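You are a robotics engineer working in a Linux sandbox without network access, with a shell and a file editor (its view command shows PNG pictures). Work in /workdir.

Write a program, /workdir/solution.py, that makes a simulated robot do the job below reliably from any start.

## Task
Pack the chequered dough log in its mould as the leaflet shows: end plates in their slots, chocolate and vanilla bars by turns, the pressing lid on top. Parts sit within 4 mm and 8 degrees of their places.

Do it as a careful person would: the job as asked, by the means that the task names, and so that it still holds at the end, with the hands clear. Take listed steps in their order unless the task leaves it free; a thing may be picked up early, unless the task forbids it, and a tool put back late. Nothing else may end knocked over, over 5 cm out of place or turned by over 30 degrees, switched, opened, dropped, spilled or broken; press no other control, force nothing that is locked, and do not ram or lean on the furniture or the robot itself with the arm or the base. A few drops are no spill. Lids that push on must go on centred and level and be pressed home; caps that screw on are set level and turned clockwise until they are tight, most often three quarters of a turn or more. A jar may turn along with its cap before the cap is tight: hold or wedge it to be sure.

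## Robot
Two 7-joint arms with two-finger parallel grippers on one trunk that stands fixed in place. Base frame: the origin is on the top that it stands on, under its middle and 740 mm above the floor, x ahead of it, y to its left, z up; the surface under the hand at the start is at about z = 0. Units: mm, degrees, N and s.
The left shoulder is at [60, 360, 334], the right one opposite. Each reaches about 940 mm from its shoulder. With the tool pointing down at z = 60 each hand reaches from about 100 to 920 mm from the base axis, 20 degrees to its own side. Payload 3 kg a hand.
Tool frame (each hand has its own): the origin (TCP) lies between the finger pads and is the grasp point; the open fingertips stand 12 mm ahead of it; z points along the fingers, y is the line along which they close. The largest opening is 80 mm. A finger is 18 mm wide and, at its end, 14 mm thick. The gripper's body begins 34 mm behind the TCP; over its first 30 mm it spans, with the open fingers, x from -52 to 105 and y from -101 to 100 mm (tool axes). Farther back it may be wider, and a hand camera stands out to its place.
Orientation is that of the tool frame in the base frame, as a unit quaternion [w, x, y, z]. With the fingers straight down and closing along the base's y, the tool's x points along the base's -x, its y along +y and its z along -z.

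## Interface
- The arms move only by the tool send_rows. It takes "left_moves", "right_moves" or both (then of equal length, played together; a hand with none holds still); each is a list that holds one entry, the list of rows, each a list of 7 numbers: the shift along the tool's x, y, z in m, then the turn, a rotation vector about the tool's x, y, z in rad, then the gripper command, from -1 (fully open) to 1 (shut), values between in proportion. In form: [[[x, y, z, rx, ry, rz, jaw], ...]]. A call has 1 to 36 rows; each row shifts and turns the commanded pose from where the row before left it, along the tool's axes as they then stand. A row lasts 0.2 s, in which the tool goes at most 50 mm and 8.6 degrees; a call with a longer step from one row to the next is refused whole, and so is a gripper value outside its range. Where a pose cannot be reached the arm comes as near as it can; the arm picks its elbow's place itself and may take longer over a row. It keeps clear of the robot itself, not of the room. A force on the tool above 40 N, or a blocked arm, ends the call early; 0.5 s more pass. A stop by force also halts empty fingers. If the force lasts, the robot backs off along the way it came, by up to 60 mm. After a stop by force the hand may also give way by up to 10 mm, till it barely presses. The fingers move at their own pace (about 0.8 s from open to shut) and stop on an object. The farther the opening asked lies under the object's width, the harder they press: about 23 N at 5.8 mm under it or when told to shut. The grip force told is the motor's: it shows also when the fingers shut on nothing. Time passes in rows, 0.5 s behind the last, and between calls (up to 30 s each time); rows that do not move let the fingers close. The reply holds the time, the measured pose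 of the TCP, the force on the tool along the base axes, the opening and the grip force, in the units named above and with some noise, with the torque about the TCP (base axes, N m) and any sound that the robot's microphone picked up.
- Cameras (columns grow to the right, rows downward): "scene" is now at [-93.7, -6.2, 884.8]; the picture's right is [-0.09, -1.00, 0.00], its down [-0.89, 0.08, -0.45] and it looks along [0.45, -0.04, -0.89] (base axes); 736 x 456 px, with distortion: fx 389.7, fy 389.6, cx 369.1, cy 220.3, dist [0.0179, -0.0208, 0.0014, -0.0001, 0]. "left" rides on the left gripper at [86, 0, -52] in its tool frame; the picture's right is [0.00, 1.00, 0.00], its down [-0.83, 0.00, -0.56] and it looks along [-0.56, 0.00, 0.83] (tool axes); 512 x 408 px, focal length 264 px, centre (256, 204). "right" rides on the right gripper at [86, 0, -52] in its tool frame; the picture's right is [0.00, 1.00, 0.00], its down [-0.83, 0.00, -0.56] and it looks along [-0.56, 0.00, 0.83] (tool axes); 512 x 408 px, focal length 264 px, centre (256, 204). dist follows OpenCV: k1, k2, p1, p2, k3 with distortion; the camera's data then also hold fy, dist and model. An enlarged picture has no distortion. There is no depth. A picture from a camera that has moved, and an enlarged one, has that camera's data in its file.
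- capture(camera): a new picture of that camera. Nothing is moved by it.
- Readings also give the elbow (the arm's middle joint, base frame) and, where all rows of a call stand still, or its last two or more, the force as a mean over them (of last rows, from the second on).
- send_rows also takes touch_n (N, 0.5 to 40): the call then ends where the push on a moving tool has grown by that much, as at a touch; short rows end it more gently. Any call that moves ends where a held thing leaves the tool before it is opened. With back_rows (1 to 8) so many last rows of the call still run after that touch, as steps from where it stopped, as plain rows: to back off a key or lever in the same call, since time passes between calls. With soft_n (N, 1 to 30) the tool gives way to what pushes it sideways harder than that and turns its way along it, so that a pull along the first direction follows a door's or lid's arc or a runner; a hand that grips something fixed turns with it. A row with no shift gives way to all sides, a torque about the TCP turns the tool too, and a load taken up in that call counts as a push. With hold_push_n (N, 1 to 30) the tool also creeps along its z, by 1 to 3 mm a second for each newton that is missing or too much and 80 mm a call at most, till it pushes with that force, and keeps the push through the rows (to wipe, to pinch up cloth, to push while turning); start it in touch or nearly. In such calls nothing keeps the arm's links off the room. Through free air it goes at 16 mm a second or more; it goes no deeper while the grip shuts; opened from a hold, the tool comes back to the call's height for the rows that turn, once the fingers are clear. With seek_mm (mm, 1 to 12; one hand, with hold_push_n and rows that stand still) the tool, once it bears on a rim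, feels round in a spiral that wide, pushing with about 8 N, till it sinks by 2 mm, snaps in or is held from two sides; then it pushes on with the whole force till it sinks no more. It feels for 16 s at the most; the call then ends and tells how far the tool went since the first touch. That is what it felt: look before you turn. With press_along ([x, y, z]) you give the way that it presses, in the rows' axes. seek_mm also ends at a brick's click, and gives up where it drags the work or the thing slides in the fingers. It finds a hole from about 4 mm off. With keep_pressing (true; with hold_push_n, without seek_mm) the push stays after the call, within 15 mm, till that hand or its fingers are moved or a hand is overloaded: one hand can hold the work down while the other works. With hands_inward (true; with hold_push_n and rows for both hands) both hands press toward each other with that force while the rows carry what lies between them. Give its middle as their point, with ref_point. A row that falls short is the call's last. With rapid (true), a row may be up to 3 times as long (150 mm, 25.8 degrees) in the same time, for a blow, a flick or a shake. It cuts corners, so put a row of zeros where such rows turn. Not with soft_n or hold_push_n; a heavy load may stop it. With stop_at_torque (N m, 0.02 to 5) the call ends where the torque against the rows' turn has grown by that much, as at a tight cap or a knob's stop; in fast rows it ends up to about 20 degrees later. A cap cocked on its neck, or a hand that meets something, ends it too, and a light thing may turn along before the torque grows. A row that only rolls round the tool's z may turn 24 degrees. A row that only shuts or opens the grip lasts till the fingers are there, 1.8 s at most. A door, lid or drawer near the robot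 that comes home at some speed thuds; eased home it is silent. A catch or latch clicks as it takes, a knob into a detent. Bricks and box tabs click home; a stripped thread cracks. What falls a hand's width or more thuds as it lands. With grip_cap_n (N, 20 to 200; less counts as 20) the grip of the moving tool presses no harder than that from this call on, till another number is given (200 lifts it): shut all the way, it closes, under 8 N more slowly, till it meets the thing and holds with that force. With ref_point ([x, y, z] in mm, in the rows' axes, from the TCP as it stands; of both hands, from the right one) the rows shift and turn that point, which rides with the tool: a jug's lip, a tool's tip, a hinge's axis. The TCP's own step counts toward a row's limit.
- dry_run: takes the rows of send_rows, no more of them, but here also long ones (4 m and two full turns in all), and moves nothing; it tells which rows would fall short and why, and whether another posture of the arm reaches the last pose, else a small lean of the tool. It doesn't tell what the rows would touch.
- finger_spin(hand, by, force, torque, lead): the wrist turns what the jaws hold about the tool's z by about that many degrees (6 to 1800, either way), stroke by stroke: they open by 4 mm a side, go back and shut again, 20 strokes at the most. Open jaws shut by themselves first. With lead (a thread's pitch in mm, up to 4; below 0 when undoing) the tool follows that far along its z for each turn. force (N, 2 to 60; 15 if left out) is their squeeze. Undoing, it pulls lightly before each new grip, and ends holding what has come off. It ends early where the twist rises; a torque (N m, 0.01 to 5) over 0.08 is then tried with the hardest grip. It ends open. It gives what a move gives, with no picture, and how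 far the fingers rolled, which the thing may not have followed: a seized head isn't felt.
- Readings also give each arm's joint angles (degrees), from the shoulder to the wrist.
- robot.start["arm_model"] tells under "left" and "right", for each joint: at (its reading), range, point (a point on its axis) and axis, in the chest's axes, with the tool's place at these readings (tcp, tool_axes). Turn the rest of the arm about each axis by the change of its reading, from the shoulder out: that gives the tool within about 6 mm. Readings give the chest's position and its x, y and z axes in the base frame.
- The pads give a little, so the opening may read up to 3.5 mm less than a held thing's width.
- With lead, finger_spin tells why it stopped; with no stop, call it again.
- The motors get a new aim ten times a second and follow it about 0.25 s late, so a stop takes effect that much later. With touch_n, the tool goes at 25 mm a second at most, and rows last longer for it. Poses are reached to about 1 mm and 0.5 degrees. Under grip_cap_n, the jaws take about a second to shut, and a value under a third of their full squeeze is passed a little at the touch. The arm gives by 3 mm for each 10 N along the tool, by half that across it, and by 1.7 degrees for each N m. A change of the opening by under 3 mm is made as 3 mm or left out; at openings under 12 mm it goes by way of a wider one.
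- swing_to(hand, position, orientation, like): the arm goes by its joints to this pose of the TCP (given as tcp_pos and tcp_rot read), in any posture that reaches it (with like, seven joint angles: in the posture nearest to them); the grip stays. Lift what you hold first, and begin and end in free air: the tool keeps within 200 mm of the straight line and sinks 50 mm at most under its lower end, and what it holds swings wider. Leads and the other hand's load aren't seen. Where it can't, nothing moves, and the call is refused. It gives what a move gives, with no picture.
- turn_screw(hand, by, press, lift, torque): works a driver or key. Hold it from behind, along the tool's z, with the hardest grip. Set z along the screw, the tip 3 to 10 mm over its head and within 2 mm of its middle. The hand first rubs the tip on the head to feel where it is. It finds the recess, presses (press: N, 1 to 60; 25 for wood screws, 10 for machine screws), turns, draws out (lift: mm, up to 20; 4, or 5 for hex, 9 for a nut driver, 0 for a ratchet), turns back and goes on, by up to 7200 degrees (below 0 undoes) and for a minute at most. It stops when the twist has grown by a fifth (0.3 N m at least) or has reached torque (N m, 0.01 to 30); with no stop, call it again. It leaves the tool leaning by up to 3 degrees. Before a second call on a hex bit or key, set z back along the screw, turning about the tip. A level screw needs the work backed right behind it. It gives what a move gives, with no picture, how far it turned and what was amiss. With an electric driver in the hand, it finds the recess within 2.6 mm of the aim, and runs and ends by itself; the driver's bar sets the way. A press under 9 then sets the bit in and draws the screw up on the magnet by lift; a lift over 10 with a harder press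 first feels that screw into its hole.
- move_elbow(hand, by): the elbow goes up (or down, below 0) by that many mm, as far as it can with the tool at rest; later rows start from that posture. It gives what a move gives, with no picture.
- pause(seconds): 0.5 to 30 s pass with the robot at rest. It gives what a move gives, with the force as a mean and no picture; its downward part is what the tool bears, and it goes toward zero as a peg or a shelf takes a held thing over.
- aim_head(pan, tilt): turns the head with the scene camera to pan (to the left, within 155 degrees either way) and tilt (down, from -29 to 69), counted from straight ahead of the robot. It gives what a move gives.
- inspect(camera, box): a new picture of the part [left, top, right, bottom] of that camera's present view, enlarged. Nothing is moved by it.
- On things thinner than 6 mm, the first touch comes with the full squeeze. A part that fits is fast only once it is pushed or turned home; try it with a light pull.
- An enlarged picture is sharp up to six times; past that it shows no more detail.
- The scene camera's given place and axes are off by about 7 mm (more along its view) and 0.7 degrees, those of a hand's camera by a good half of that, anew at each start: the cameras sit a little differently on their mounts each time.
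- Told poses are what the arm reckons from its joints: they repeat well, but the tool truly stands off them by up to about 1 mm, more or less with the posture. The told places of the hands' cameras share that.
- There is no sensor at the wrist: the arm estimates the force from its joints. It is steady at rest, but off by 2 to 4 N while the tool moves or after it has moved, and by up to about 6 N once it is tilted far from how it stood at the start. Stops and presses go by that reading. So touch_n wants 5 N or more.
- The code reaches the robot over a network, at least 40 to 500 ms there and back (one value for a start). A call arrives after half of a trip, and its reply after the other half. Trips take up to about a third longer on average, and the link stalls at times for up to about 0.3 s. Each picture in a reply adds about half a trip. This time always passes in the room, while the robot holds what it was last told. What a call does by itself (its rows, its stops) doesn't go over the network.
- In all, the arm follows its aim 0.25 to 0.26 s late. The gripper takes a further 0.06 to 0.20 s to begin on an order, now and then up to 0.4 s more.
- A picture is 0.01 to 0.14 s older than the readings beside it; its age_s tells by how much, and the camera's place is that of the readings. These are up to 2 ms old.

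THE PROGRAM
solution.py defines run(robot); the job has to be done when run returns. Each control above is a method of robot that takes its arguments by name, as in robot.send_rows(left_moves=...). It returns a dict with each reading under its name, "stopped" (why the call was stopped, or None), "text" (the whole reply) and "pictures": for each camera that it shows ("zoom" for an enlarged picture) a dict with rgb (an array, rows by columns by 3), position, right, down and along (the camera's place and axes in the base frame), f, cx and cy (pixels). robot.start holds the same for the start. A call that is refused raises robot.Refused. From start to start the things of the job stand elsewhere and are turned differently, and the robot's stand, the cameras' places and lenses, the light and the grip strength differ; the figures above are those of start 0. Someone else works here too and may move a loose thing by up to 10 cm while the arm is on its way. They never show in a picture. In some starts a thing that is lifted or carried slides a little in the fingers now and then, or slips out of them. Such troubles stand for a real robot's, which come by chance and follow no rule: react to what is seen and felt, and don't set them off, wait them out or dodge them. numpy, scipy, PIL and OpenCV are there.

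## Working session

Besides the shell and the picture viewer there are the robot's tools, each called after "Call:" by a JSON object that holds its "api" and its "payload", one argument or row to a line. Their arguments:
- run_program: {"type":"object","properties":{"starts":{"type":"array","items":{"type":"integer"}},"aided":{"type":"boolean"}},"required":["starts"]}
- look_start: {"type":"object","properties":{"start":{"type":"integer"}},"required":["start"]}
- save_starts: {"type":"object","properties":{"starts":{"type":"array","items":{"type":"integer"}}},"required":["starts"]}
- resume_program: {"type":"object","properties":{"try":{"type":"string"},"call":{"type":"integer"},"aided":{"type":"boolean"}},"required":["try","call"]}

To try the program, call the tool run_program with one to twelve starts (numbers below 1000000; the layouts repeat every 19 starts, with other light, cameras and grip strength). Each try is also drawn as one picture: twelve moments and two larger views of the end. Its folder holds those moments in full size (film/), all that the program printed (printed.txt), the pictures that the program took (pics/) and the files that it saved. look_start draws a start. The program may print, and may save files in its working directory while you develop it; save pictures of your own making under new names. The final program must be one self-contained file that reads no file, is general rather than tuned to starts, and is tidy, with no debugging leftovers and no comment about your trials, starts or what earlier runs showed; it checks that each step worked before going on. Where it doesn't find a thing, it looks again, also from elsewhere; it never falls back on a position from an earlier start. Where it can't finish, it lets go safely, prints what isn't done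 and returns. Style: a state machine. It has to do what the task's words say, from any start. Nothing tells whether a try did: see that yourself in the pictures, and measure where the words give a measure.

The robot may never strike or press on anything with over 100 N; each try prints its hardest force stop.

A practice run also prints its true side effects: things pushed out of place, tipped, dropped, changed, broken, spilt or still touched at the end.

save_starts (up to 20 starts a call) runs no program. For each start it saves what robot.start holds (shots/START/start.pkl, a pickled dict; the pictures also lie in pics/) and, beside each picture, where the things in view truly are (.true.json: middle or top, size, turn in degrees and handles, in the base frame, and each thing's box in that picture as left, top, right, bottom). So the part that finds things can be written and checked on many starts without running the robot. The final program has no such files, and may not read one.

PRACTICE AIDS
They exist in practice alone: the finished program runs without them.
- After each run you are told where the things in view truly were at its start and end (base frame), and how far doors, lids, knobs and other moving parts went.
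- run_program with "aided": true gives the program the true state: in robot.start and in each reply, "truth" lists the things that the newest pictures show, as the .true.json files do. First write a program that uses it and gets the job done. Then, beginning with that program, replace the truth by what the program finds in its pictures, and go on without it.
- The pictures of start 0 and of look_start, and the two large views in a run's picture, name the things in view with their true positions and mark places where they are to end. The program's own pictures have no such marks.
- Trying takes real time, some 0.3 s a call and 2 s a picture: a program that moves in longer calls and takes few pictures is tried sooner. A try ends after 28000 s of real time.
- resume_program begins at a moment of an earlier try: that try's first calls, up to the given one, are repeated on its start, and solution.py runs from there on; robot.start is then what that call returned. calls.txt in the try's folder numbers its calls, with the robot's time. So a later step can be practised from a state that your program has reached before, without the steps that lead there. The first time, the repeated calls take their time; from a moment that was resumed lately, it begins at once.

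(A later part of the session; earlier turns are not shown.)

```bash
cd /workdir && wc -l src/*.py && cat src/a_geometry.py src/b_shapes.py
```

```text
  246 src/a_geometry.py
  151 src/b_shapes.py
  316 src/c_vision.py
  116 src/d_bench.py
  134 src/e_arm.py
  250 src/f_plan.py
  306 src/g_job.py
 1519 total
"""Packs the chequered dough log: two end plates, nine bars by turns, then the pressing lid.

Lengths are in mm, angles in degrees. Poses are 4 x 4 matrices in the base frame.
"""
import collections
import contextlib
import functools
import itertools

import cv2
import numpy as np
from scipy.optimize import linprog
from scipy.spatial import ConvexHull
from scipy.spatial.transform import Rotation

X, Y, Z = np.eye(3)
SIGNS = (-1, 1)


# ---------------------------------------------------------------- geometry

def unit(v):
    v = np.asarray(v, float)
    return v / np.maximum(np.linalg.norm(v, axis=-1, keepdims=True), 1e-12)


def dot(a, b):
    return np.sum(a * b, axis=-1)


def apply(R, v):
    return np.einsum('...ij,...j->...i', R, v)


def turn(axis, degrees):
    """Rotation matrix (or a stack of them) about a unit axis."""
    K, a = np.cross(np.eye(3), axis), np.radians(degrees)[..., None, None]
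    return np.eye(3) + np.sin(a) * K + (1 - np.cos(a)) * (K @ K)


def turn_vector(R):
    return Rotation.from_matrix(R).as_rotvec(degrees=True)


def turn_by(vector):
    return Rotation.from_rotvec(vector, degrees=True).as_matrix()


def angle_about(axis, a, b):
    """The turn about an axis that takes direction a to direction b."""
    return np.degrees(np.arctan2(dot(axis, np.cross(a, b)), dot(a, b) - dot(axis, a) * dot(axis, b)))


def frame(p=(0, 0, 0), R=np.eye(3)):
    T = np.eye(4)
    T[:3, :3], T[:3, 3] = R, p
    return T


def flat(x, y, z, yaw=0.0):
    return frame((x, y, z), turn(Z, yaw))


def inverse(T):
    return frame(-T[:3, :3].T @ T[:3, 3], T[:3, :3].T)


def carry(T, points):
    return np.asarray(points, float) @ T[:3, :3].T + T[:3, 3]


def raised(T, by):
    return frame((0, 0, by)) @ T


def at_height(T, z):
    return raised(T, z - T[2, 3])


def yaw_of(T):
    return angle_about(Z, X, T[:3, 0])


def levelled(T):
    return flat(*T[:3, 3], yaw_of(T))


def tilt_of(T):
    return np.degrees(np.arccos(min(1.0, abs(T[2, 2]))))


def apart(A, B):
    """Distance and angle between two poses."""
    return np.linalg.norm(A[:3, 3] - B[:3, 3]), np.linalg.norm(turn_vector(A[:3, :3].T @ B[:3, :3]))


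def between(A, B, share):
    return frame(A[:3, 3] + share * (B - A)[:3, 3], A[:3, :3] @ turn_by(share * turn_vector(A[:3, :3].T @ B[:3, :3])))


def glide(way, step=25.0, twist=7.5):
    """Poses in even, straight steps through the corners of a way, without its first."""
    poses = []
    for A, B in zip(way, way[1:]):
        n = int(np.ceil(max(*np.divide(apart(A, B), (step, twist)), 1)))
        poses += [between(A, B, share) for share in np.arange(1, n + 1) / n]
    return poses


DOWNWARD = frame(R=np.diag([-1.0, 1, -1]))
HALF_TURN = flat(0, 0, 0, 180)


def nearest_twin(pose, to):
    """Of a pose and the same turned end for end, the one that is turned more like another."""
    return min(pose, pose @ HALF_TURN, key=lambda twin: apart(twin, to)[1])


class Boxes:
    """A set of boxes, each with a pose and half sizes: the bulk of things, to keep clear of."""

    def __init__(self, poses=(), halves=()):
        self.poses, self.halves = np.reshape(poses, (-1, 4, 4)), np.reshape(halves, (-1, 3))

    @classmethod
    def spanning(cls, *spans):
        """Boxes from their (low, high) along x, y and z."""
        spans = np.array(spans, float)
        return cls([frame(s.mean(1)) for s in spans], np.ptp(spans, axis=2) / 2)

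    def __add__(self, other):
        return Boxes(np.concatenate([self.poses, other.poses]), np.concatenate([self.halves, other.halves]))

    def at(self, *poses):
        """A copy of these boxes at each of the poses."""
        return Boxes(np.array(poses)[:, None] @ self.poses, np.tile(self.halves, (len(poses), 1)))

    @property
    def corners(self):
        local = self.halves[:, None] * list(itertools.product(SIGNS, repeat=3))
        return (apply(self.poses[:, None, :3, :3], local) + self.poses[:, None, :3, 3]).reshape(-1, 3)

    def grown(self, by):
        return Boxes(self.poses, self.halves + by)

    def local(self, points):
        return np.einsum('bji,...bj->...bi', self.poses[:, :3, :3], points[..., None, :] - self.poses[:, :3, 3])

    def distance(self, points):
        """From each point to the nearest box."""
        return np.linalg.norm(np.maximum(np.abs(self.local(points)) - self.halves, 0), axis=-1).min(-1, initial=1e3)

    def top(self, points):
        """At each point, how high the boxes reach that begin under it; 0 where there are none."""
        ends = np.stack([sign * self.halves - self.local(points) for sign in SIGNS]) / (self.poses[:, 2, :3] + 1e-9)
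        low, high = ends.min(0).max(-1), ends.max(0).min(-1)
        return np.where(low < np.minimum(high, 0), high + points[..., 2:], 0).max(-1, initial=0)

    def gap(self, other, far=60.0):
        """The least gap to other boxes by their separating planes, below 0 where they overlap."""
        offset = other.poses[None, :, :3, 3] - self.poses[:, None, :3, 3]
        reach = np.linalg.norm(self.halves, axis=1)[:, None] + np.linalg.norm(other.halves, axis=1)
        i, j = np.nonzero(np.linalg.norm(offset, axis=2) - reach < far)
        A, B = self.poses[i, :3, :3], other.poses[j, :3, :3]
        a, b = A.swapaxes(1, 2), B.swapaxes(1, 2)
        crossed = np.cross(a[:, :, None], b[:, None]).reshape(-1, 9, 3)
        crossed = np.where(np.linalg.norm(crossed, axis=2, keepdims=True) > 1e-3, unit(crossed), a[:, :1])
        n = np.concatenate([a, b, crossed], 1)
        gaps = np.abs(apply(n, offset[i, j])) - apply(np.abs(n @ A), self.halves[i]) - apply(np.abs(n @ B), other.halves[j])
        return gaps.max(1, initial=-1e3).min(initial=far)


def two_turns(w1, w2, a, b, sign):
    """Angles about the square axes w2, then w1, that take vector a to vector b."""
    s, t = dot(w1, b), dot(w2, a)
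    with np.errstate(invalid='ignore'):
        u = sign * np.sqrt(dot(a, a) - s * s - t * t)
    c = s[..., None] * w1 + t[..., None] * w2 + u[..., None] * np.cross(w1, w2)
    return angle_about(w1, c, b), angle_about(w2, a, c)


class Kinematics:
    """Forward and inverse kinematics of one arm, from the robot's own description."""

    def __init__(self, model, chest):
        self.at = np.array(model['at'], float)
        self.low, self.high = np.array(model['range'], float).T
        self.point = np.array(model['point'], float) + chest
        self.axis = unit(model['axis'])
        self.tcp = np.array(model['tcp'], float) + chest
        self.tool = Rotation.from_matrix(np.array(model['tool_axes'], float).T).as_matrix()

    def forward(self, q):
        """Joint points, joint axes, TCP and tool axes for a stack of postures."""
        q = np.atleast_2d(q)
        R, t = np.tile(np.eye(3), (len(q), 1, 1)), np.zeros((len(q), 3))
        points, axes = [], []
        for j in range(7):
            points.append(R @ self.point[j] + t)
            axes.append(R @ self.axis[j])
            R = R @ turn(self.axis[j], q[:, j] - self.at[j])
            t = points[-1] - R @ self.point[j]
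        return np.stack(points, 1), np.stack(axes, 1), R @ self.tcp + t, R @ self.tool

    def poses(self, q):
        return [frame(p, R) for p, R in zip(*self.forward(q)[2:])]

    def postures(self, T, step=5.0):
        """All postures within the joint ranges that reach a pose, for each step of the last joint."""
        w, (S, E, W, F) = self.axis, self.point[[1, 3, 5, 6]]
        R = T[:3, :3] @ self.tool.T
        d7 = np.arange(self.low[6], self.high[6], step) - self.at[6]
        G = R @ turn(w[6], -d7)
        wrist = T[:3, 3] + R @ (F - self.tcp) + G @ (W - F)
        a, b = np.linalg.norm(S - E), np.linalg.norm(W - E)
        cosine = (a * a + b * b - dot(wrist - S, wrist - S)) / (2 * a * b)
        ok = np.abs(cosine) < 1
        d7, G, wrist = d7[ok], G[ok], wrist[ok]
        bend = angle_about(w[3], S - E, W - E)
        d4 = np.sign(bend) * np.degrees(np.arccos(cosine[ok])) - bend
        R4 = turn(w[3], d4)
        shoulder = E - W + apply(R4.swapaxes(1, 2), S - E)
        found = []
        for flip in SIGNS:
            d5, d6 = two_turns(w[4], w[5], apply(G.swapaxes(1, 2), S - wrist), shoulder, flip)
            rest = G @ (R4 @ turn(w[4], np.nan_to_num(d5)) @ turn(w[5], np.nan_to_num(d6))).swapaxes(1, 2)
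            for side in SIGNS:
                d1, d2 = two_turns(w[0], w[1], w[2], rest @ w[2], side)
                first = turn(w[0], np.nan_to_num(d1)) @ turn(w[1], np.nan_to_num(d2))
                d3 = angle_about(w[2], w[1], first.swapaxes(1, 2) @ rest @ w[1])
                found.append(np.stack([d1, d2, d3, d4, d5, d6, d7], 1) + self.at)
        middle = (self.low + self.high) / 2
        q = (np.concatenate(found) - middle + 180) % 360 - 180 + middle
        return q[self.slack(q) > 0]

    def slack(self, q):
        """Degrees to the nearest joint limit."""
        return np.minimum(q - self.low, self.high - q).min(-1)

    def step(self, chain, T):
        """The least joint motion that takes the tool of each chain (as forward gives them) to a near pose."""
        points, axes, tcp, tool = chain
        spin = np.cross(tool.swapaxes(1, 2), T[:3, :3].T).sum(1) / 2
        miss = np.hstack([(T[:3, 3] - tcp) / 300, spin])
        J = np.concatenate([np.cross(axes, tcp[:, None] - points) / 300, axes], 2)
        return np.degrees(J @ np.linalg.solve(J.swapaxes(1, 2) @ J + 1e-4 * np.eye(6), miss[..., None]))[..., 0]


# ---------------------------------------------------------------- the things of the job

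def block(*spans, bevel=0.0):
    """Corners of a box from its (low, high) along x, y and z, with all edges bevelled."""
    spans = np.array(spans, float)
    half = np.ptp(spans, axis=1) / 2 - bevel * (1 - np.eye(3))
    return np.concatenate([spans.mean(1) + half * s for s in itertools.product(SIGNS, repeat=3)])


def faces_of(corners):
    """The planes (outward normal, offset) that bound a convex solid."""
    return np.unique(ConvexHull(corners).equations.round(7) + 0.0, axis=0)


class Edges:
    """Evenly spread points on the edges of convex solids, each with the two faces that meet there."""

    def __init__(self, solids, spacing):
        rows = []
        for corners in solids:
            faces = faces_of(corners)
            on = np.abs(corners @ faces[:, :3].T + faces[:, 3]) < 1e-3
            for i, j in itertools.combinations(range(len(faces)), 2):
                ends, along = corners[on[:, i] & on[:, j]], unit(np.cross(faces[i, :3], faces[j, :3]))
                length = np.ptp(ends @ along) if len(ends) else 0
                n = max(int(length / spacing + 0.6), 9 * (length > 4 * spacing))
                rows += [(ends[np.argmin(ends @ along)] + along * length * (k + 0.5) / n, along, faces[i, :3], faces[j, :3])
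                         for k in range(n)]
        self.point, self.along, self.first, self.second = np.array(rows).swapaxes(0, 1)

    def facing(self, eye):
        """How far an eye (or each of a stack) stands before the first and the second face."""
        return [eye @ n.T - dot(n, self.point) for n in (self.first, self.second)]


class Shape:
    """A kind of thing.

    solids: its convex pieces; bulk: boxes round them; outline: a plain solid, or several, to search by;
    tint: the mix of log red, green and blue in which it stands out; creases: whether inner edges show well.
    """

    def __init__(self, name, solids, bulk, outline=None, tint=None, creases=False, spacing=3.0):
        self.name, self.bulk, self.tint, self.creases = name, Boxes.spanning(*bulk), tint, creases
        self.height = -self.bulk.corners[:, 2].min()     # of its origin over what it stands on
        self.faces = [faces_of(s) for s in solids]
        self.edges = Edges(solids, spacing)
        self.outline = Edges(outline or [block(*bulk[0])], 7 * spacing)


class Thing:
    """A shape at a pose, and from how far that was seen."""

    def __init__(self, shape, pose):
        self.shape, self.pose, self.seen_from = shape, pose, np.inf

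    @property
    def bulk(self):
        return self.shape.bulk.at(self.pose)

    def hides(self, points, eye, skin):
        """Which of the points this thing, grown by skin, hides from an eye."""
        local, origin = carry(inverse(self.pose), points), carry(inverse(self.pose), eye)
        hidden = np.zeros(len(points), bool)
        for faces in self.shape.faces:
            start = local @ faces[:, :3].T + faces[:, 3] - skin
            rate = (origin - local) @ faces[:, :3].T
            meet = -start / np.where(np.abs(rate) < 1e-9, 1e-9, rate)
            hidden |= np.where(rate < 0, meet, 0).max(1).clip(0) < np.where(rate < 0, 1, meet).min(1).clip(None, 1)
        return hidden


BAR_LENGTH, BAR_SIDE = 120.0, 18.0
FLOOR, RIM = 20.0, 86.0                      # the mould's floor and the tops of its posts
WALL, SLOT, GAP = 28.0, 64.5, 24.0           # from its middle to the walls, the slots and the posts' inner ends
LANE = 18.7                                  # from its middle to that of a side bar
PLATE_HEIGHT, LID_HEIGHT = 82.0, 36.0
PLATE_TOP = FLOOR + PLATE_HEIGHT


def bar_shape(name, tint, width=BAR_SIDE):
    span = [(-size / 2, size / 2) for size in (BAR_LENGTH, width, BAR_SIDE)]
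    return Shape(name, [block(*span, bevel=1.5)], [span], tint=tint)


def plate_shape():
    h = PLATE_HEIGHT / 2
    span = (-32.5, 32.5), (-2.5, 2.5), (-h, h)
    solid = np.concatenate([block(*span[:2], (2.5 - h, h - 2.5)), block((-31.3, 31.3), (-1.3, 1.3), span[2])])
    return Shape('end plate', [solid], [span], tint=(-0.5, 0, 0.5))


def lid_shape():
    h = LID_HEIGHT / 2
    slab, handle = ((-60, 60), (-27, 27), (-h, 10 - h)), ((-30, 30), (-9, 9), (10.2 - h, h))
    rounded = block(*handle[:2], (6 - h, h), bevel=3.0).clip((-99, -99, 10.2 - h))
    return Shape('pressing lid', [block(*slab, bevel=2.0), rounded], [slab, handle],
                 outline=[block(*slab[:2], (9 - h, 10 - h)), block(*handle)])


def mould_shape():
    base = (-90, 90), (-55, 55), (0, FLOOR)
    solids, bulk = [block(*base)], [base]
    for a, b in itertools.product(SIGNS, repeat=2):
        for ends, face in (((GAP, SLOT - 3), WALL), ((SLOT - 3, SLOT + 3), WALL + 5), ((SLOT + 3, 80), WALL)):
            section = (face, FLOOR + 0.2), (face, RIM - 3), (face + 2, RIM), (44, RIM), (44, FLOOR + 0.2)
            solids.append(np.array([(a * x, b * y, z) for x in ends for y, z in section], float))
        bulk.append((sorted((a * GAP, a * 80)), sorted((b * WALL, b * 44)), (FLOOR, RIM)))
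    return Shape('mould', solids, bulk, outline=[block(*span) for span in bulk], creases=True, spacing=4.0)


def box_shape(name, length, width, height, bevel=0.0, **looks):
    span = (-length / 2, length / 2), (-width / 2, width / 2), (0, height)
    return Shape(name, [block(*span, bevel=bevel)], [span], **looks)


def leaflet_shape():
    """A leaning sheet, with the middle of its lower edge as origin and its back to y."""
    lean, span = frame(R=turn(X, -27.3)), ((-210, 210), (0, 3), (0, 297))
    sheet = carry(lean, block(*span))
    shape = Shape('leaflet', [sheet], [((-210, 210), (130, 193), (0, 240))], outline=[sheet], creases=True, spacing=6.0)
    shape.bulk += Boxes.spanning(span).at(lean)
    return shape


@functools.cache
def hand_shape(opening):
    """The gripper in its tool frame; of its solids only the fingers show in its camera."""
    fingers = [((-10.5, 10.5), sorted((s * opening / 2, s * (opening / 2 + thickness))), along)
               for s in SIGNS for thickness, along in ((14, (-5, 12)), (26, (-34, -5)))]
    body = [((-20, 20), (-103, 103), (-50, -34)), ((-25, 25), (-104, 104), (-105, -50)), ((-32, 32), (-70, 70), (-105, -50)),
            ((-52, -30), (-16, 16), (-80, -44)), ((-45, 45), (-45, 45), (-200, -105))]
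    camera = [((30, 85), (-24, 24), (-95, -59)), ((85, 105), (-24, 24), (-95, -47))]
    return Shape('hand', [block(*span) for span in fingers], fingers + body + camera)


def stand_of(plate):
    return Thing(STAND, raised(levelled(plate.pose), -PLATE.height))


def bulk_of(things):
    return sum((thing.bulk for thing in things), Boxes())


CHOCOLATE, VANILLA = bar_shape('chocolate bar', (1.2, -1.5, 0)), bar_shape('vanilla bar', (-0.6, 1.8, -0.7))
PLATE, LID, MOULD, LEAFLET = plate_shape(), lid_shape(), mould_shape(), leaflet_shape()
BOARD, STAND = box_shape('board', 220, 260, 10, bevel=2.0, tint=(-1.5, 0, 1.5), spacing=5.0), box_shape('stand', 80, 20, 14)
FIXTURES = MOULD, LEAFLET, BOARD
SQUEEZED = {bar: bar_shape(bar.name, bar.tint, 17.25) for bar in (CHOCOLATE, VANILLA)}     # dough gives between the fingers
```

```bash
cd /workdir && cat src/e_arm.py src/f_plan.py
```

```text
# ---------------------------------------------------------------- the arms

class Arm:
    """One arm with its gripper and camera."""

    PARK = np.array([0.0, -45, 0, 115, 0, 110, 0])
    CAMERA_PLACE = 86.4, 0, -52.2
    HAND_ENDS = np.array([[0, 104, -40], [0, -104, -40], [0, 104, -95], [0, -104, -95], [105, 0, -60], [0, 0, 0]], float)
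    RADII = np.array([60.0] * 4 + [10.0] * 6)     # of the two wrist joints, the forearm, the elbow and the hand's ends

    def __init__(self, robot, name):
        self.robot, self.name, self.opening = robot, name, 80.0
        self.joints = Kinematics(robot.start['arm_model'][name], np.array(robot.start['chest position']))
        self.shoulder = self.joints.point[1]
        parked = Boxes.spanning(((-65, 65), (-130, 130), (-65, 65)), ((-250, 300), (-110, 110), (230, 700)))
        self.other_arm = parked.at(frame(self.shoulder * (1, -1, 1)))
        self.camera, self.bias = Camera(robot, name), np.zeros(3)
        self.read(robot.start)
        self.mount = frame(self.CAMERA_PLACE, (inverse(self.pose) @ Camera.pose_in(robot.start['pictures'][name]))[:3, :3])

    def read(self, reply, asked=None):
        """Takes in a reply. Rows go on from the commanded pose: the one asked for, if the tool has got there."""
        w, x, y, z = reply[f'{self.name}_tcp_rot']
        self.pose = frame(reply[f'{self.name}_tcp_pos'] + self.bias, Rotation.from_quat([x, y, z, w]).as_matrix())
        self.q, self.width = np.array(reply[f'{self.name}_joint angles']), reply[f'{self.name}_grip_width']
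        self.holds = self.width > 1.5 and reply[f'{self.name}_grasp_force'] > 0.3
        reached = asked is not None and not reply['stopped'] and max(apart(asked, self.pose)) < 2
        self.commanded = between(asked, self.pose, 0.3) if reached else self.pose
        return reply['stopped']

    @property
    def hand(self):
        return Thing(hand_shape(round(self.width)), self.pose)

    def look(self, points, tiles=1):
        """A view from the hand; from then on the tool's place is reckoned as that view's camera tells it."""
        view = self.camera.look(self.pose @ self.mount, points, tiles)
        shift = (view.told @ inverse(self.mount) - self.pose)[:3, 3]
        self.bias, self.pose, self.commanded = self.bias + shift, frame(shift) @ self.pose, frame(shift) @ self.commanded
        return view

    def rows(self, poses):
        steps = [inverse(A) @ B for A, B in zip([self.commanded] + poses, poses)]
        return [[*(S[:3, 3] / 1000).tolist(), *np.radians(turn_vector(S[:3, :3])).tolist(), 1 - self.opening / 40] for S in steps]

    def try_move(self, *way, step=25.0, **options):
        """Moves the tool straight from pose to pose; gives why it was stopped, if it was."""
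        poses, stopped = glide([self.commanded, *way], step), None
        while poses and not stopped:
            part, poses = poses[:36], poses[36:]
            stopped = self.read(self.robot.send_rows(**{f'{self.name}_moves': [self.rows(part)]}, **options), part[-1])
        return stopped

    def move(self, *way, step=25.0):
        stopped = self.try_move(*way, step=step)
        if stopped or max(apart(self.pose, way[-1])) > 4:
            raise Setback(stopped or f'the {self.name} arm fell short')

    def ease(self, pose):
        """Moves the tool gently to a pose; a touch just before it counts as being there."""
        stopped = self.try_move(pose, touch_n=7)
        if max(apart(self.pose, pose)) > 2.5 or (stopped and 'force' not in stopped):
            raise Setback(stopped or f'the {self.name} arm fell short')

    def can_follow(self, way):
        """Whether the robot finds that the tool can go along a way from where it is."""
        rows = self.rows(glide([self.commanded, *way], 150, 45))
        verdict = self.robot.dry_run(**{f'{self.name}_moves': [rows[:36]]})
        return not verdict.get(f'{self.name} hand would fall short')

    def set_jaws(self, opening):
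        self.opening = opening
        return self.try_move(self.commanded)

    def ready_jaws(self, opening):
        """Opens the empty jaws from fully shut: they move in whole mm from there, so that a soft grip comes out exact."""
        self.set_jaws(0.0)
        self.set_jaws(opening)

    def room(self, chain, tall):
        """For each chain, how many mm the arm keeps from the robot's own body and from tall things."""
        points, _, tcp, tool = chain
        limbs = np.stack([points[:, 6], points[:, 5], (points[:, 5] + points[:, 3]) / 2, points[:, 3]], 1)
        balls = np.concatenate([limbs, tcp[:, None] + apply(tool[:, None], self.HAND_ENDS)], 1)
        room = self.other_arm.distance(balls)
        room[:, :4] = np.minimum(room[:, :4], tall.distance(limbs))
        columns = [(self.shoulder * (1, side, height), radius) for side in SIGNS for height, radius in ((1, 85), (0.35, 110))]
        for top, radius in columns + [((0, 0, 900), 35)]:
            room = np.minimum(room, np.linalg.norm(np.maximum(balls - top, (-1e4, -1e4, 0)), axis=-1) - radius)
        return (room - self.RADII).min(1)

    def follow(self, q, way, tall):
        """Takes postures along a way of the tool; gives the margin that each keeps, in degrees, and its last posture."""
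        q, margin = q.copy(), np.full(len(q), 30.0)
        for pose in glide(way + way[-1:], 35, 11):
            live = margin > 0
            if not live.any():
                break
            chain = self.joints.forward(q[live])
            step = self.joints.step(chain, pose)
            q[live] += step
            margin[live] = np.min([margin[live], self.joints.slack(q[live]), self.room(chain, tall) / 2, 35 - np.abs(step).max(1)], 0)
        return margin, q

    def swing(self, goal, obstacles):
        """Takes the empty hand to a posture through free air, if need be by way of folded postures."""
        def path(route, step):
            legs = zip([self.q] + route, route)
            return [q for a, b in legs for q in np.linspace(a, b, int(np.ceil(np.abs(b - a).max() / step)) + 1)[1:]]

        def toll(route):
            q = np.array(path(route, 4))
            gap = min(hand_shape(80).bulk.at(*self.joints.poses(q)).gap(obstacles), self.room(self.joints.forward(q), obstacles).min() + 30)
            return len(q) + 20 * max(0, 50 - gap)

        for attempt in range(3):
            if np.abs(goal - self.q).max() < 3:
                return
            here, there = (np.array([q[0], *self.PARK[1:6], q[6]]) for q in (self.q, goal))
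            route = sorted([[goal], [here, goal], [there, goal], [here, there, goal]], key=toll)[attempt]
            with contextlib.suppress(self.robot.Refused):
                for q in path(route, 50 / (1 + attempt)):
                    self.swing_to(q)
                return
        raise Setback(f'the {self.name} arm finds no way')

    def swing_to(self, q):
        pose = self.joints.poses(q)[0]
        x, y, z, w = Rotation.from_matrix(pose[:3, :3]).as_quat().tolist()
        stopped = self.read(self.robot.swing_to(hand=self.name, position=pose[:3, 3].tolist(), orientation=[w, x, y, z], like=q.tolist()))
        if stopped:
            raise Setback(stopped)


# ---------------------------------------------------------------- planning

class Hold:
    """How a kind of part is held.

    height: of the TCP over its middle; thickness: between the fingers; shut: the opening that holds it;
    pitches: by which the tool may lean along it.
    """

    def __init__(self, height, thickness, shut, pitches):
        self.height, self.thickness, self.shut, self.pitches = height, thickness, shut, pitches
        self.loose = thickness + 10

    def grip(self, yaw, pitch):
        """The tool's pose in the part's frame."""
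        return flat(0, 0, self.height + abs(pitch) / 20, yaw) @ DOWNWARD @ frame(R=turn(Y, pitch))


BAR_HOLD = Hold(13.5, 18, 17.45, (0, -10, 10, -20, 20, -30, 30))     # any tighter would dent the dough
HOLDS = {CHOCOLATE: BAR_HOLD, VANILLA: BAR_HOLD, PLATE: Hold(33.0, 5, 0.0, (0, -10, 10)), LID: Hold(9.0, 18, 0.0, (0, -15, 15))}
CARRY, CHECK = PLATE_TOP + 20, 200.0     # how high a carried part's underside goes, and the TCP for a look into the mould
NEAR, FAR = 45.0, 190.0                  # how far behind its grasp the hand looks at a part
LONGEST_DROP = 14.0


def backed(tool, by, aside=0.0):
    return tool @ frame((0, aside, -by))


def overlook(spot, tool):
    """The upright pose with the tool's yaw from which its camera looks down on a spot."""
    return flat(*spot[:2, 3], CHECK, angle_about(Z, Y, tool[:3, 1])) @ DOWNWARD @ frame((-30, 0, 0))


def posture_costs(q, margin):
    """What postures cost for being twisted and for the small margin that they keep on a way."""
    return np.where(margin > 3, 2 * np.maximum(15 - margin, 0) + np.abs(q[:, [0, 2, 4]]).sum(1) / 40, np.inf)


class Plan:
    """How an arm takes a part to a seat.

    grip: the tool's pose in the part's frame; play: how much wider than the part the jaws come, and aside: how far off centre;
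    sense: which way round the tool turns on the way; posture: the arm's at the first pose; cost: how awkward it all is.
    """

    def __init__(self, arm, part, grip, play, aside):
        self.arm, self.part, self.grip, self.aside, self.hold = arm, part, grip, aside, HOLDS[part.shape]
        self.opening = self.hold.thickness + play
        self.seat = self.sense = self.posture = self.cost = None

    @property
    def grasp(self):
        return backed(self.part.pose @ self.grip, 0, self.aside)

    @property
    def load(self):
        """The bulk of the hand with the part in it."""
        return hand_shape(self.hold.thickness).bulk + self.part.shape.bulk.at(inverse(self.grip))

    def level(self, tool, height):
        """The tool's pose at the level where its load's underside is at a height."""
        return raised(tool, height - self.load.at(tool).corners[:, 2].min())

    def way_in(self):
        return [backed(self.grasp, FAR, 40), backed(self.grasp, NEAR), self.grasp]

    def way_up(self):
        free = frame(20 * self.part.pose[:3, 2]) @ self.grasp
        return [free, self.level(free, max(CARRY, self.part.bulk.corners[:, 2].min() + 30))]

    def way_over(self, start):
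        """From a pose at carrying height to the same height over the seat."""
        end, middle = self.level(self.seat @ self.grip, CARRY), 150 * self.sense
        yaw = (angle_about(Z, start[:3, 1], end[:3, 1]) - middle + 180) % 360 - 180 + middle
        rest = turn_vector(start[:3, :3].T @ turn(Z, -yaw) @ end[:3, :3])
        way = [frame(start[:3, 3] + s * (end - start)[:3, 3], turn(Z, s * yaw) @ start[:3, :3] @ turn_by(s * rest))
               for s in (0.25, 0.5, 0.75)]
        return [max(pose, self.level(pose, CARRY), key=lambda T: T[2, 3]) for pose in way] + [end]

    def pick_gap(self, obstacles):
        """How clear the open hand stays of other things on its way in and up."""
        return hand_shape(self.opening).bulk.at(*glide(self.way_in() + self.way_up(), 25)).gap(obstacles, 8)

    def drop(self, obstacles):
        """How far over the seat the part has to be let go for the hand to be clear."""
        hand = (hand_shape(self.hold.thickness).bulk + hand_shape(self.hold.loose).bulk).at(self.seat @ self.grip)
        drop = 1.0
        while drop <= LONGEST_DROP and (lack := 1.4 - hand.at(frame((0, 0, drop))).gap(obstacles, 5)) > 0.05:
            drop += max(lack, 0.5)
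        return drop

    def way_on(self, start, drop):
        """From carrying height to the seat and up again."""
        way, release = self.way_over(start), raised(self.seat @ self.grip, drop)
        return way + [release, way[-1], overlook(self.seat, release)]

    def way_ahead(self, obstacles):
        """All that follows the first look at the part."""
        way_up = self.way_up()
        return self.way_in()[1:] + way_up + self.way_on(way_up[-1], self.drop(obstacles))

    def route(self, seats, obstacles, tall):
        """Chooses seat, sense and posture; gives what they cost in drop and joint margins, infinite if none will do."""
        way_up, best = self.way_up(), (np.inf, None, None, None)
        q = self.arm.joints.postures(self.grasp, 7)
        margin, first = self.arm.follow(q, self.way_in()[::-1], tall)
        lifting, q = self.arm.follow(q[margin > 3], [self.grasp, *way_up], tall)
        first, margin = first[margin > 3], np.minimum(margin[margin > 3], lifting)
        for self.seat, self.sense in itertools.product(seats, SIGNS) if (margin > 3).any() else ():
            drop = self.drop(obstacles)
            way = way_up[-1:] + self.way_on(way_up[-1], drop)
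            if drop > LONGEST_DROP or self.load.at(*glide(way[:5], 40, 15)).gap(obstacles, 8) < 8:
                continue
            least = np.minimum(margin, self.arm.follow(q, way, tall)[0])
            costs = posture_costs(first, least) + drop / 2 + apart(way[0], way[1])[1] / 15
            best = min(best, (costs.min(), self.seat, self.sense, first[costs.argmin()]), key=lambda option: option[0])
        cost, self.seat, self.sense, self.posture = best
        return cost


def clearest_pick(arm, part, yaw, pitch, obstacles):
    """Of the ways to come at a part with this yaw and pitch, the plainest that keeps the hand clear; and its cost."""
    best = np.inf, None
    for play, aside, toll in (10, 0, 0), (5, 0, 6), (14, -4, 8), (14, 4, 8):
        if toll < best[0]:
            plan = Plan(arm, part, HOLDS[part.shape].grip(yaw, pitch), play, aside)
            gap = plan.pick_gap(obstacles)
            if gap > 1.5:
                best = min(best, (toll + 3 * (8 - gap), plan), key=lambda option: option[0])
    return best


def best_plan(bench, arms, parts, seats, tried):
    """The cheapest plan that takes one of the parts to one of the seats, or None; what was tried before costs more."""
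    options = [(arm, part, yaw, pitch) for arm in arms for part in parts for yaw in (0, 180) for pitch in HOLDS[part.shape].pitches]

    def toll(option):
        arm, part, _, pitch = option
        return abs(pitch) / 2 + abs(np.linalg.norm((part.pose[:3, 3] - arm.shoulder)[:2]) - 430) / 40 + 15 * tried[option]

    best, least, choice = None, np.inf, None
    for option in sorted(options, key=toll):
        if toll(option) + 12 > least:
            break
        obstacles = bench.bulk(option[1])
        cost, plan = clearest_pick(*option, obstacles)
        if toll(option) + cost + 12 < least:
            plan.cost = cost + toll(option) + plan.route(seats, obstacles, bench.tall())
            if plan.cost < least:
                best, least, choice = plan, plan.cost, option
    tried[choice] += 1
    return best


class Push:
    """How an arm shoves a part along one of its own axes, with the fingers shut.

    heading, length: of the shove; yaw, lean: of the tool against it; rise: of the fingertips over the middle of the part's side.
    """

    opening = 0.0

    def __init__(self, part, heading, length, yaw, lean, rise):
        self.part, self.heading, self.length, self.yaw, self.lean, self.rise = part, heading, length, yaw, lean, rise
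        self.arm = self.posture = self.cost = None

    @property
    def shove(self):
        return self.length * levelled(self.part.pose)[:3, :3] @ self.heading

    def stroke(self):
        """The tool's poses at the start of the shove, at its end and backed off from there."""
        body, hand, way = self.part.bulk, hand_shape(0).bulk, unit(self.shove)
        side = carry(body.poses[0], -self.heading * body.halves[0])
        start = flat(*(side - 22 * way), angle_about(Z, X, way)) @ frame(R=turn_by(self.lean) @ turn(Z, self.yaw)) @ backed(DOWNWARD, 12)
        start = raised(start, side[2] + self.rise - hand.at(start).corners[:, 2].min())
        travel = self.length + hand.at(start).gap(body)
        return [frame(way * by) @ start for by in (0, travel, travel - 6)]

    def way_in(self):
        start = self.stroke()[0]
        return [backed(start, FAR), raised(start, 100), start]

    def way_ahead(self, obstacles=None):
        stroke = self.stroke()
        return [raised(stroke[0], 100), *stroke, at_height(stroke[-1], CHECK)]

    def pick_gap(self, obstacles):
        """How clear the hand stays of other things, and of the part while it comes down."""
        hand, way_in = hand_shape(0).bulk, self.way_in()
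        return min(hand.at(*glide(way_in[:1] + self.way_ahead(), 15)).gap(obstacles, 8), hand.at(*glide(way_in, 15)).gap(self.part.bulk, 8))


def best_push(bench, arms, part, heading, length):
    """The plainest way to give a part a shove, or None."""
    best, least, obstacles, half = None, np.inf, bench.bulk(part), part.shape.bulk.halves[0, 2]
    leans = [0 * X] + [sign * by * axis for by in (12, 25) for axis in (X, Y) for sign in SIGNS]
    for lean, rise, yaw in itertools.product(leans, (5 - half, half - 4.5), (0, -90, 90)):
        push, toll = Push(part, heading, length, yaw, lean, rise), np.abs(lean).max() / 2 + (rise + half) / 3
        if toll + 6 < least and (gap := push.pick_gap(obstacles)) > 2.5:
            way = push.way_in()[:1] + push.way_ahead()
            for arm in arms:
                q = arm.joints.postures(way[0], 10)
                costs = posture_costs(q, arm.follow(q, way, bench.tall())[0]) + toll + 2 * max(5 - gap, 0)
                if costs.min(initial=np.inf) < least:
                    best, least = push, costs.min()
                    push.arm, push.posture, push.cost = arm, q[costs.argmin()], least
    return best


def slide(part, shove, obstacles):
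    """Where a part comes to lie if it is shoved so; None if something is in its way."""
    pose, steps = part.pose, int(np.linalg.norm(shove) // 10) + 1
    for _ in range(steps):
        pose = frame(shove / steps) @ pose
        if part.shape.bulk.at(raised(pose, 3)).gap(obstacles) < 0:
            return None
        pose = come_to_rest(part.shape, pose, obstacles)
    return pose


def best_nudge(bench, arms, parts, seats):
    """The shove after which one of the parts is easiest to take to a seat, or at least lies most in the open; or None."""
    best, least = None, np.inf
    for length, part, heading in itertools.product((40, 70, 100), parts, (X, -X, Y, -Y)):
        if least < 30 + length / 10 or part.shape is PLATE:
            break
        start = part.pose
        end = slide(part, length * levelled(start)[:3, :3] @ heading, bench.bulk(part))
        push = None if end is None else best_push(bench, arms, part, heading, length)
        if push and push.cost + 12 < least:
            part.pose = end
            plan = best_plan(bench, arms, [part], seats, collections.Counter())
            cramped = 200 - hand_shape(30).bulk.at(raised(levelled(end), 25) @ DOWNWARD).gap(bench.bulk(part)) + abs(end[0, 3] - 350) / 5
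            part.pose = start
            cost = push.cost + length / 10 + tilt_of(end) / 2 + (plan.cost if plan else cramped)
            if cost < least:
                best, least = push, cost
    return best


def lane_push(bench, arms, part, place):
    """The shove that takes a bar which lies in the right layer over to its place, or None."""
    off = carry(inverse(part.pose), bench.aim(place)[:3, 3])
    if part.shape in (PLATE, LID) or abs(off[2]) > 4 or abs(off[1]) < 2.5:
        return None
    return best_push(bench, arms, part, np.sign(off[1]) * Y, abs(off[1]) - 0.5)
```

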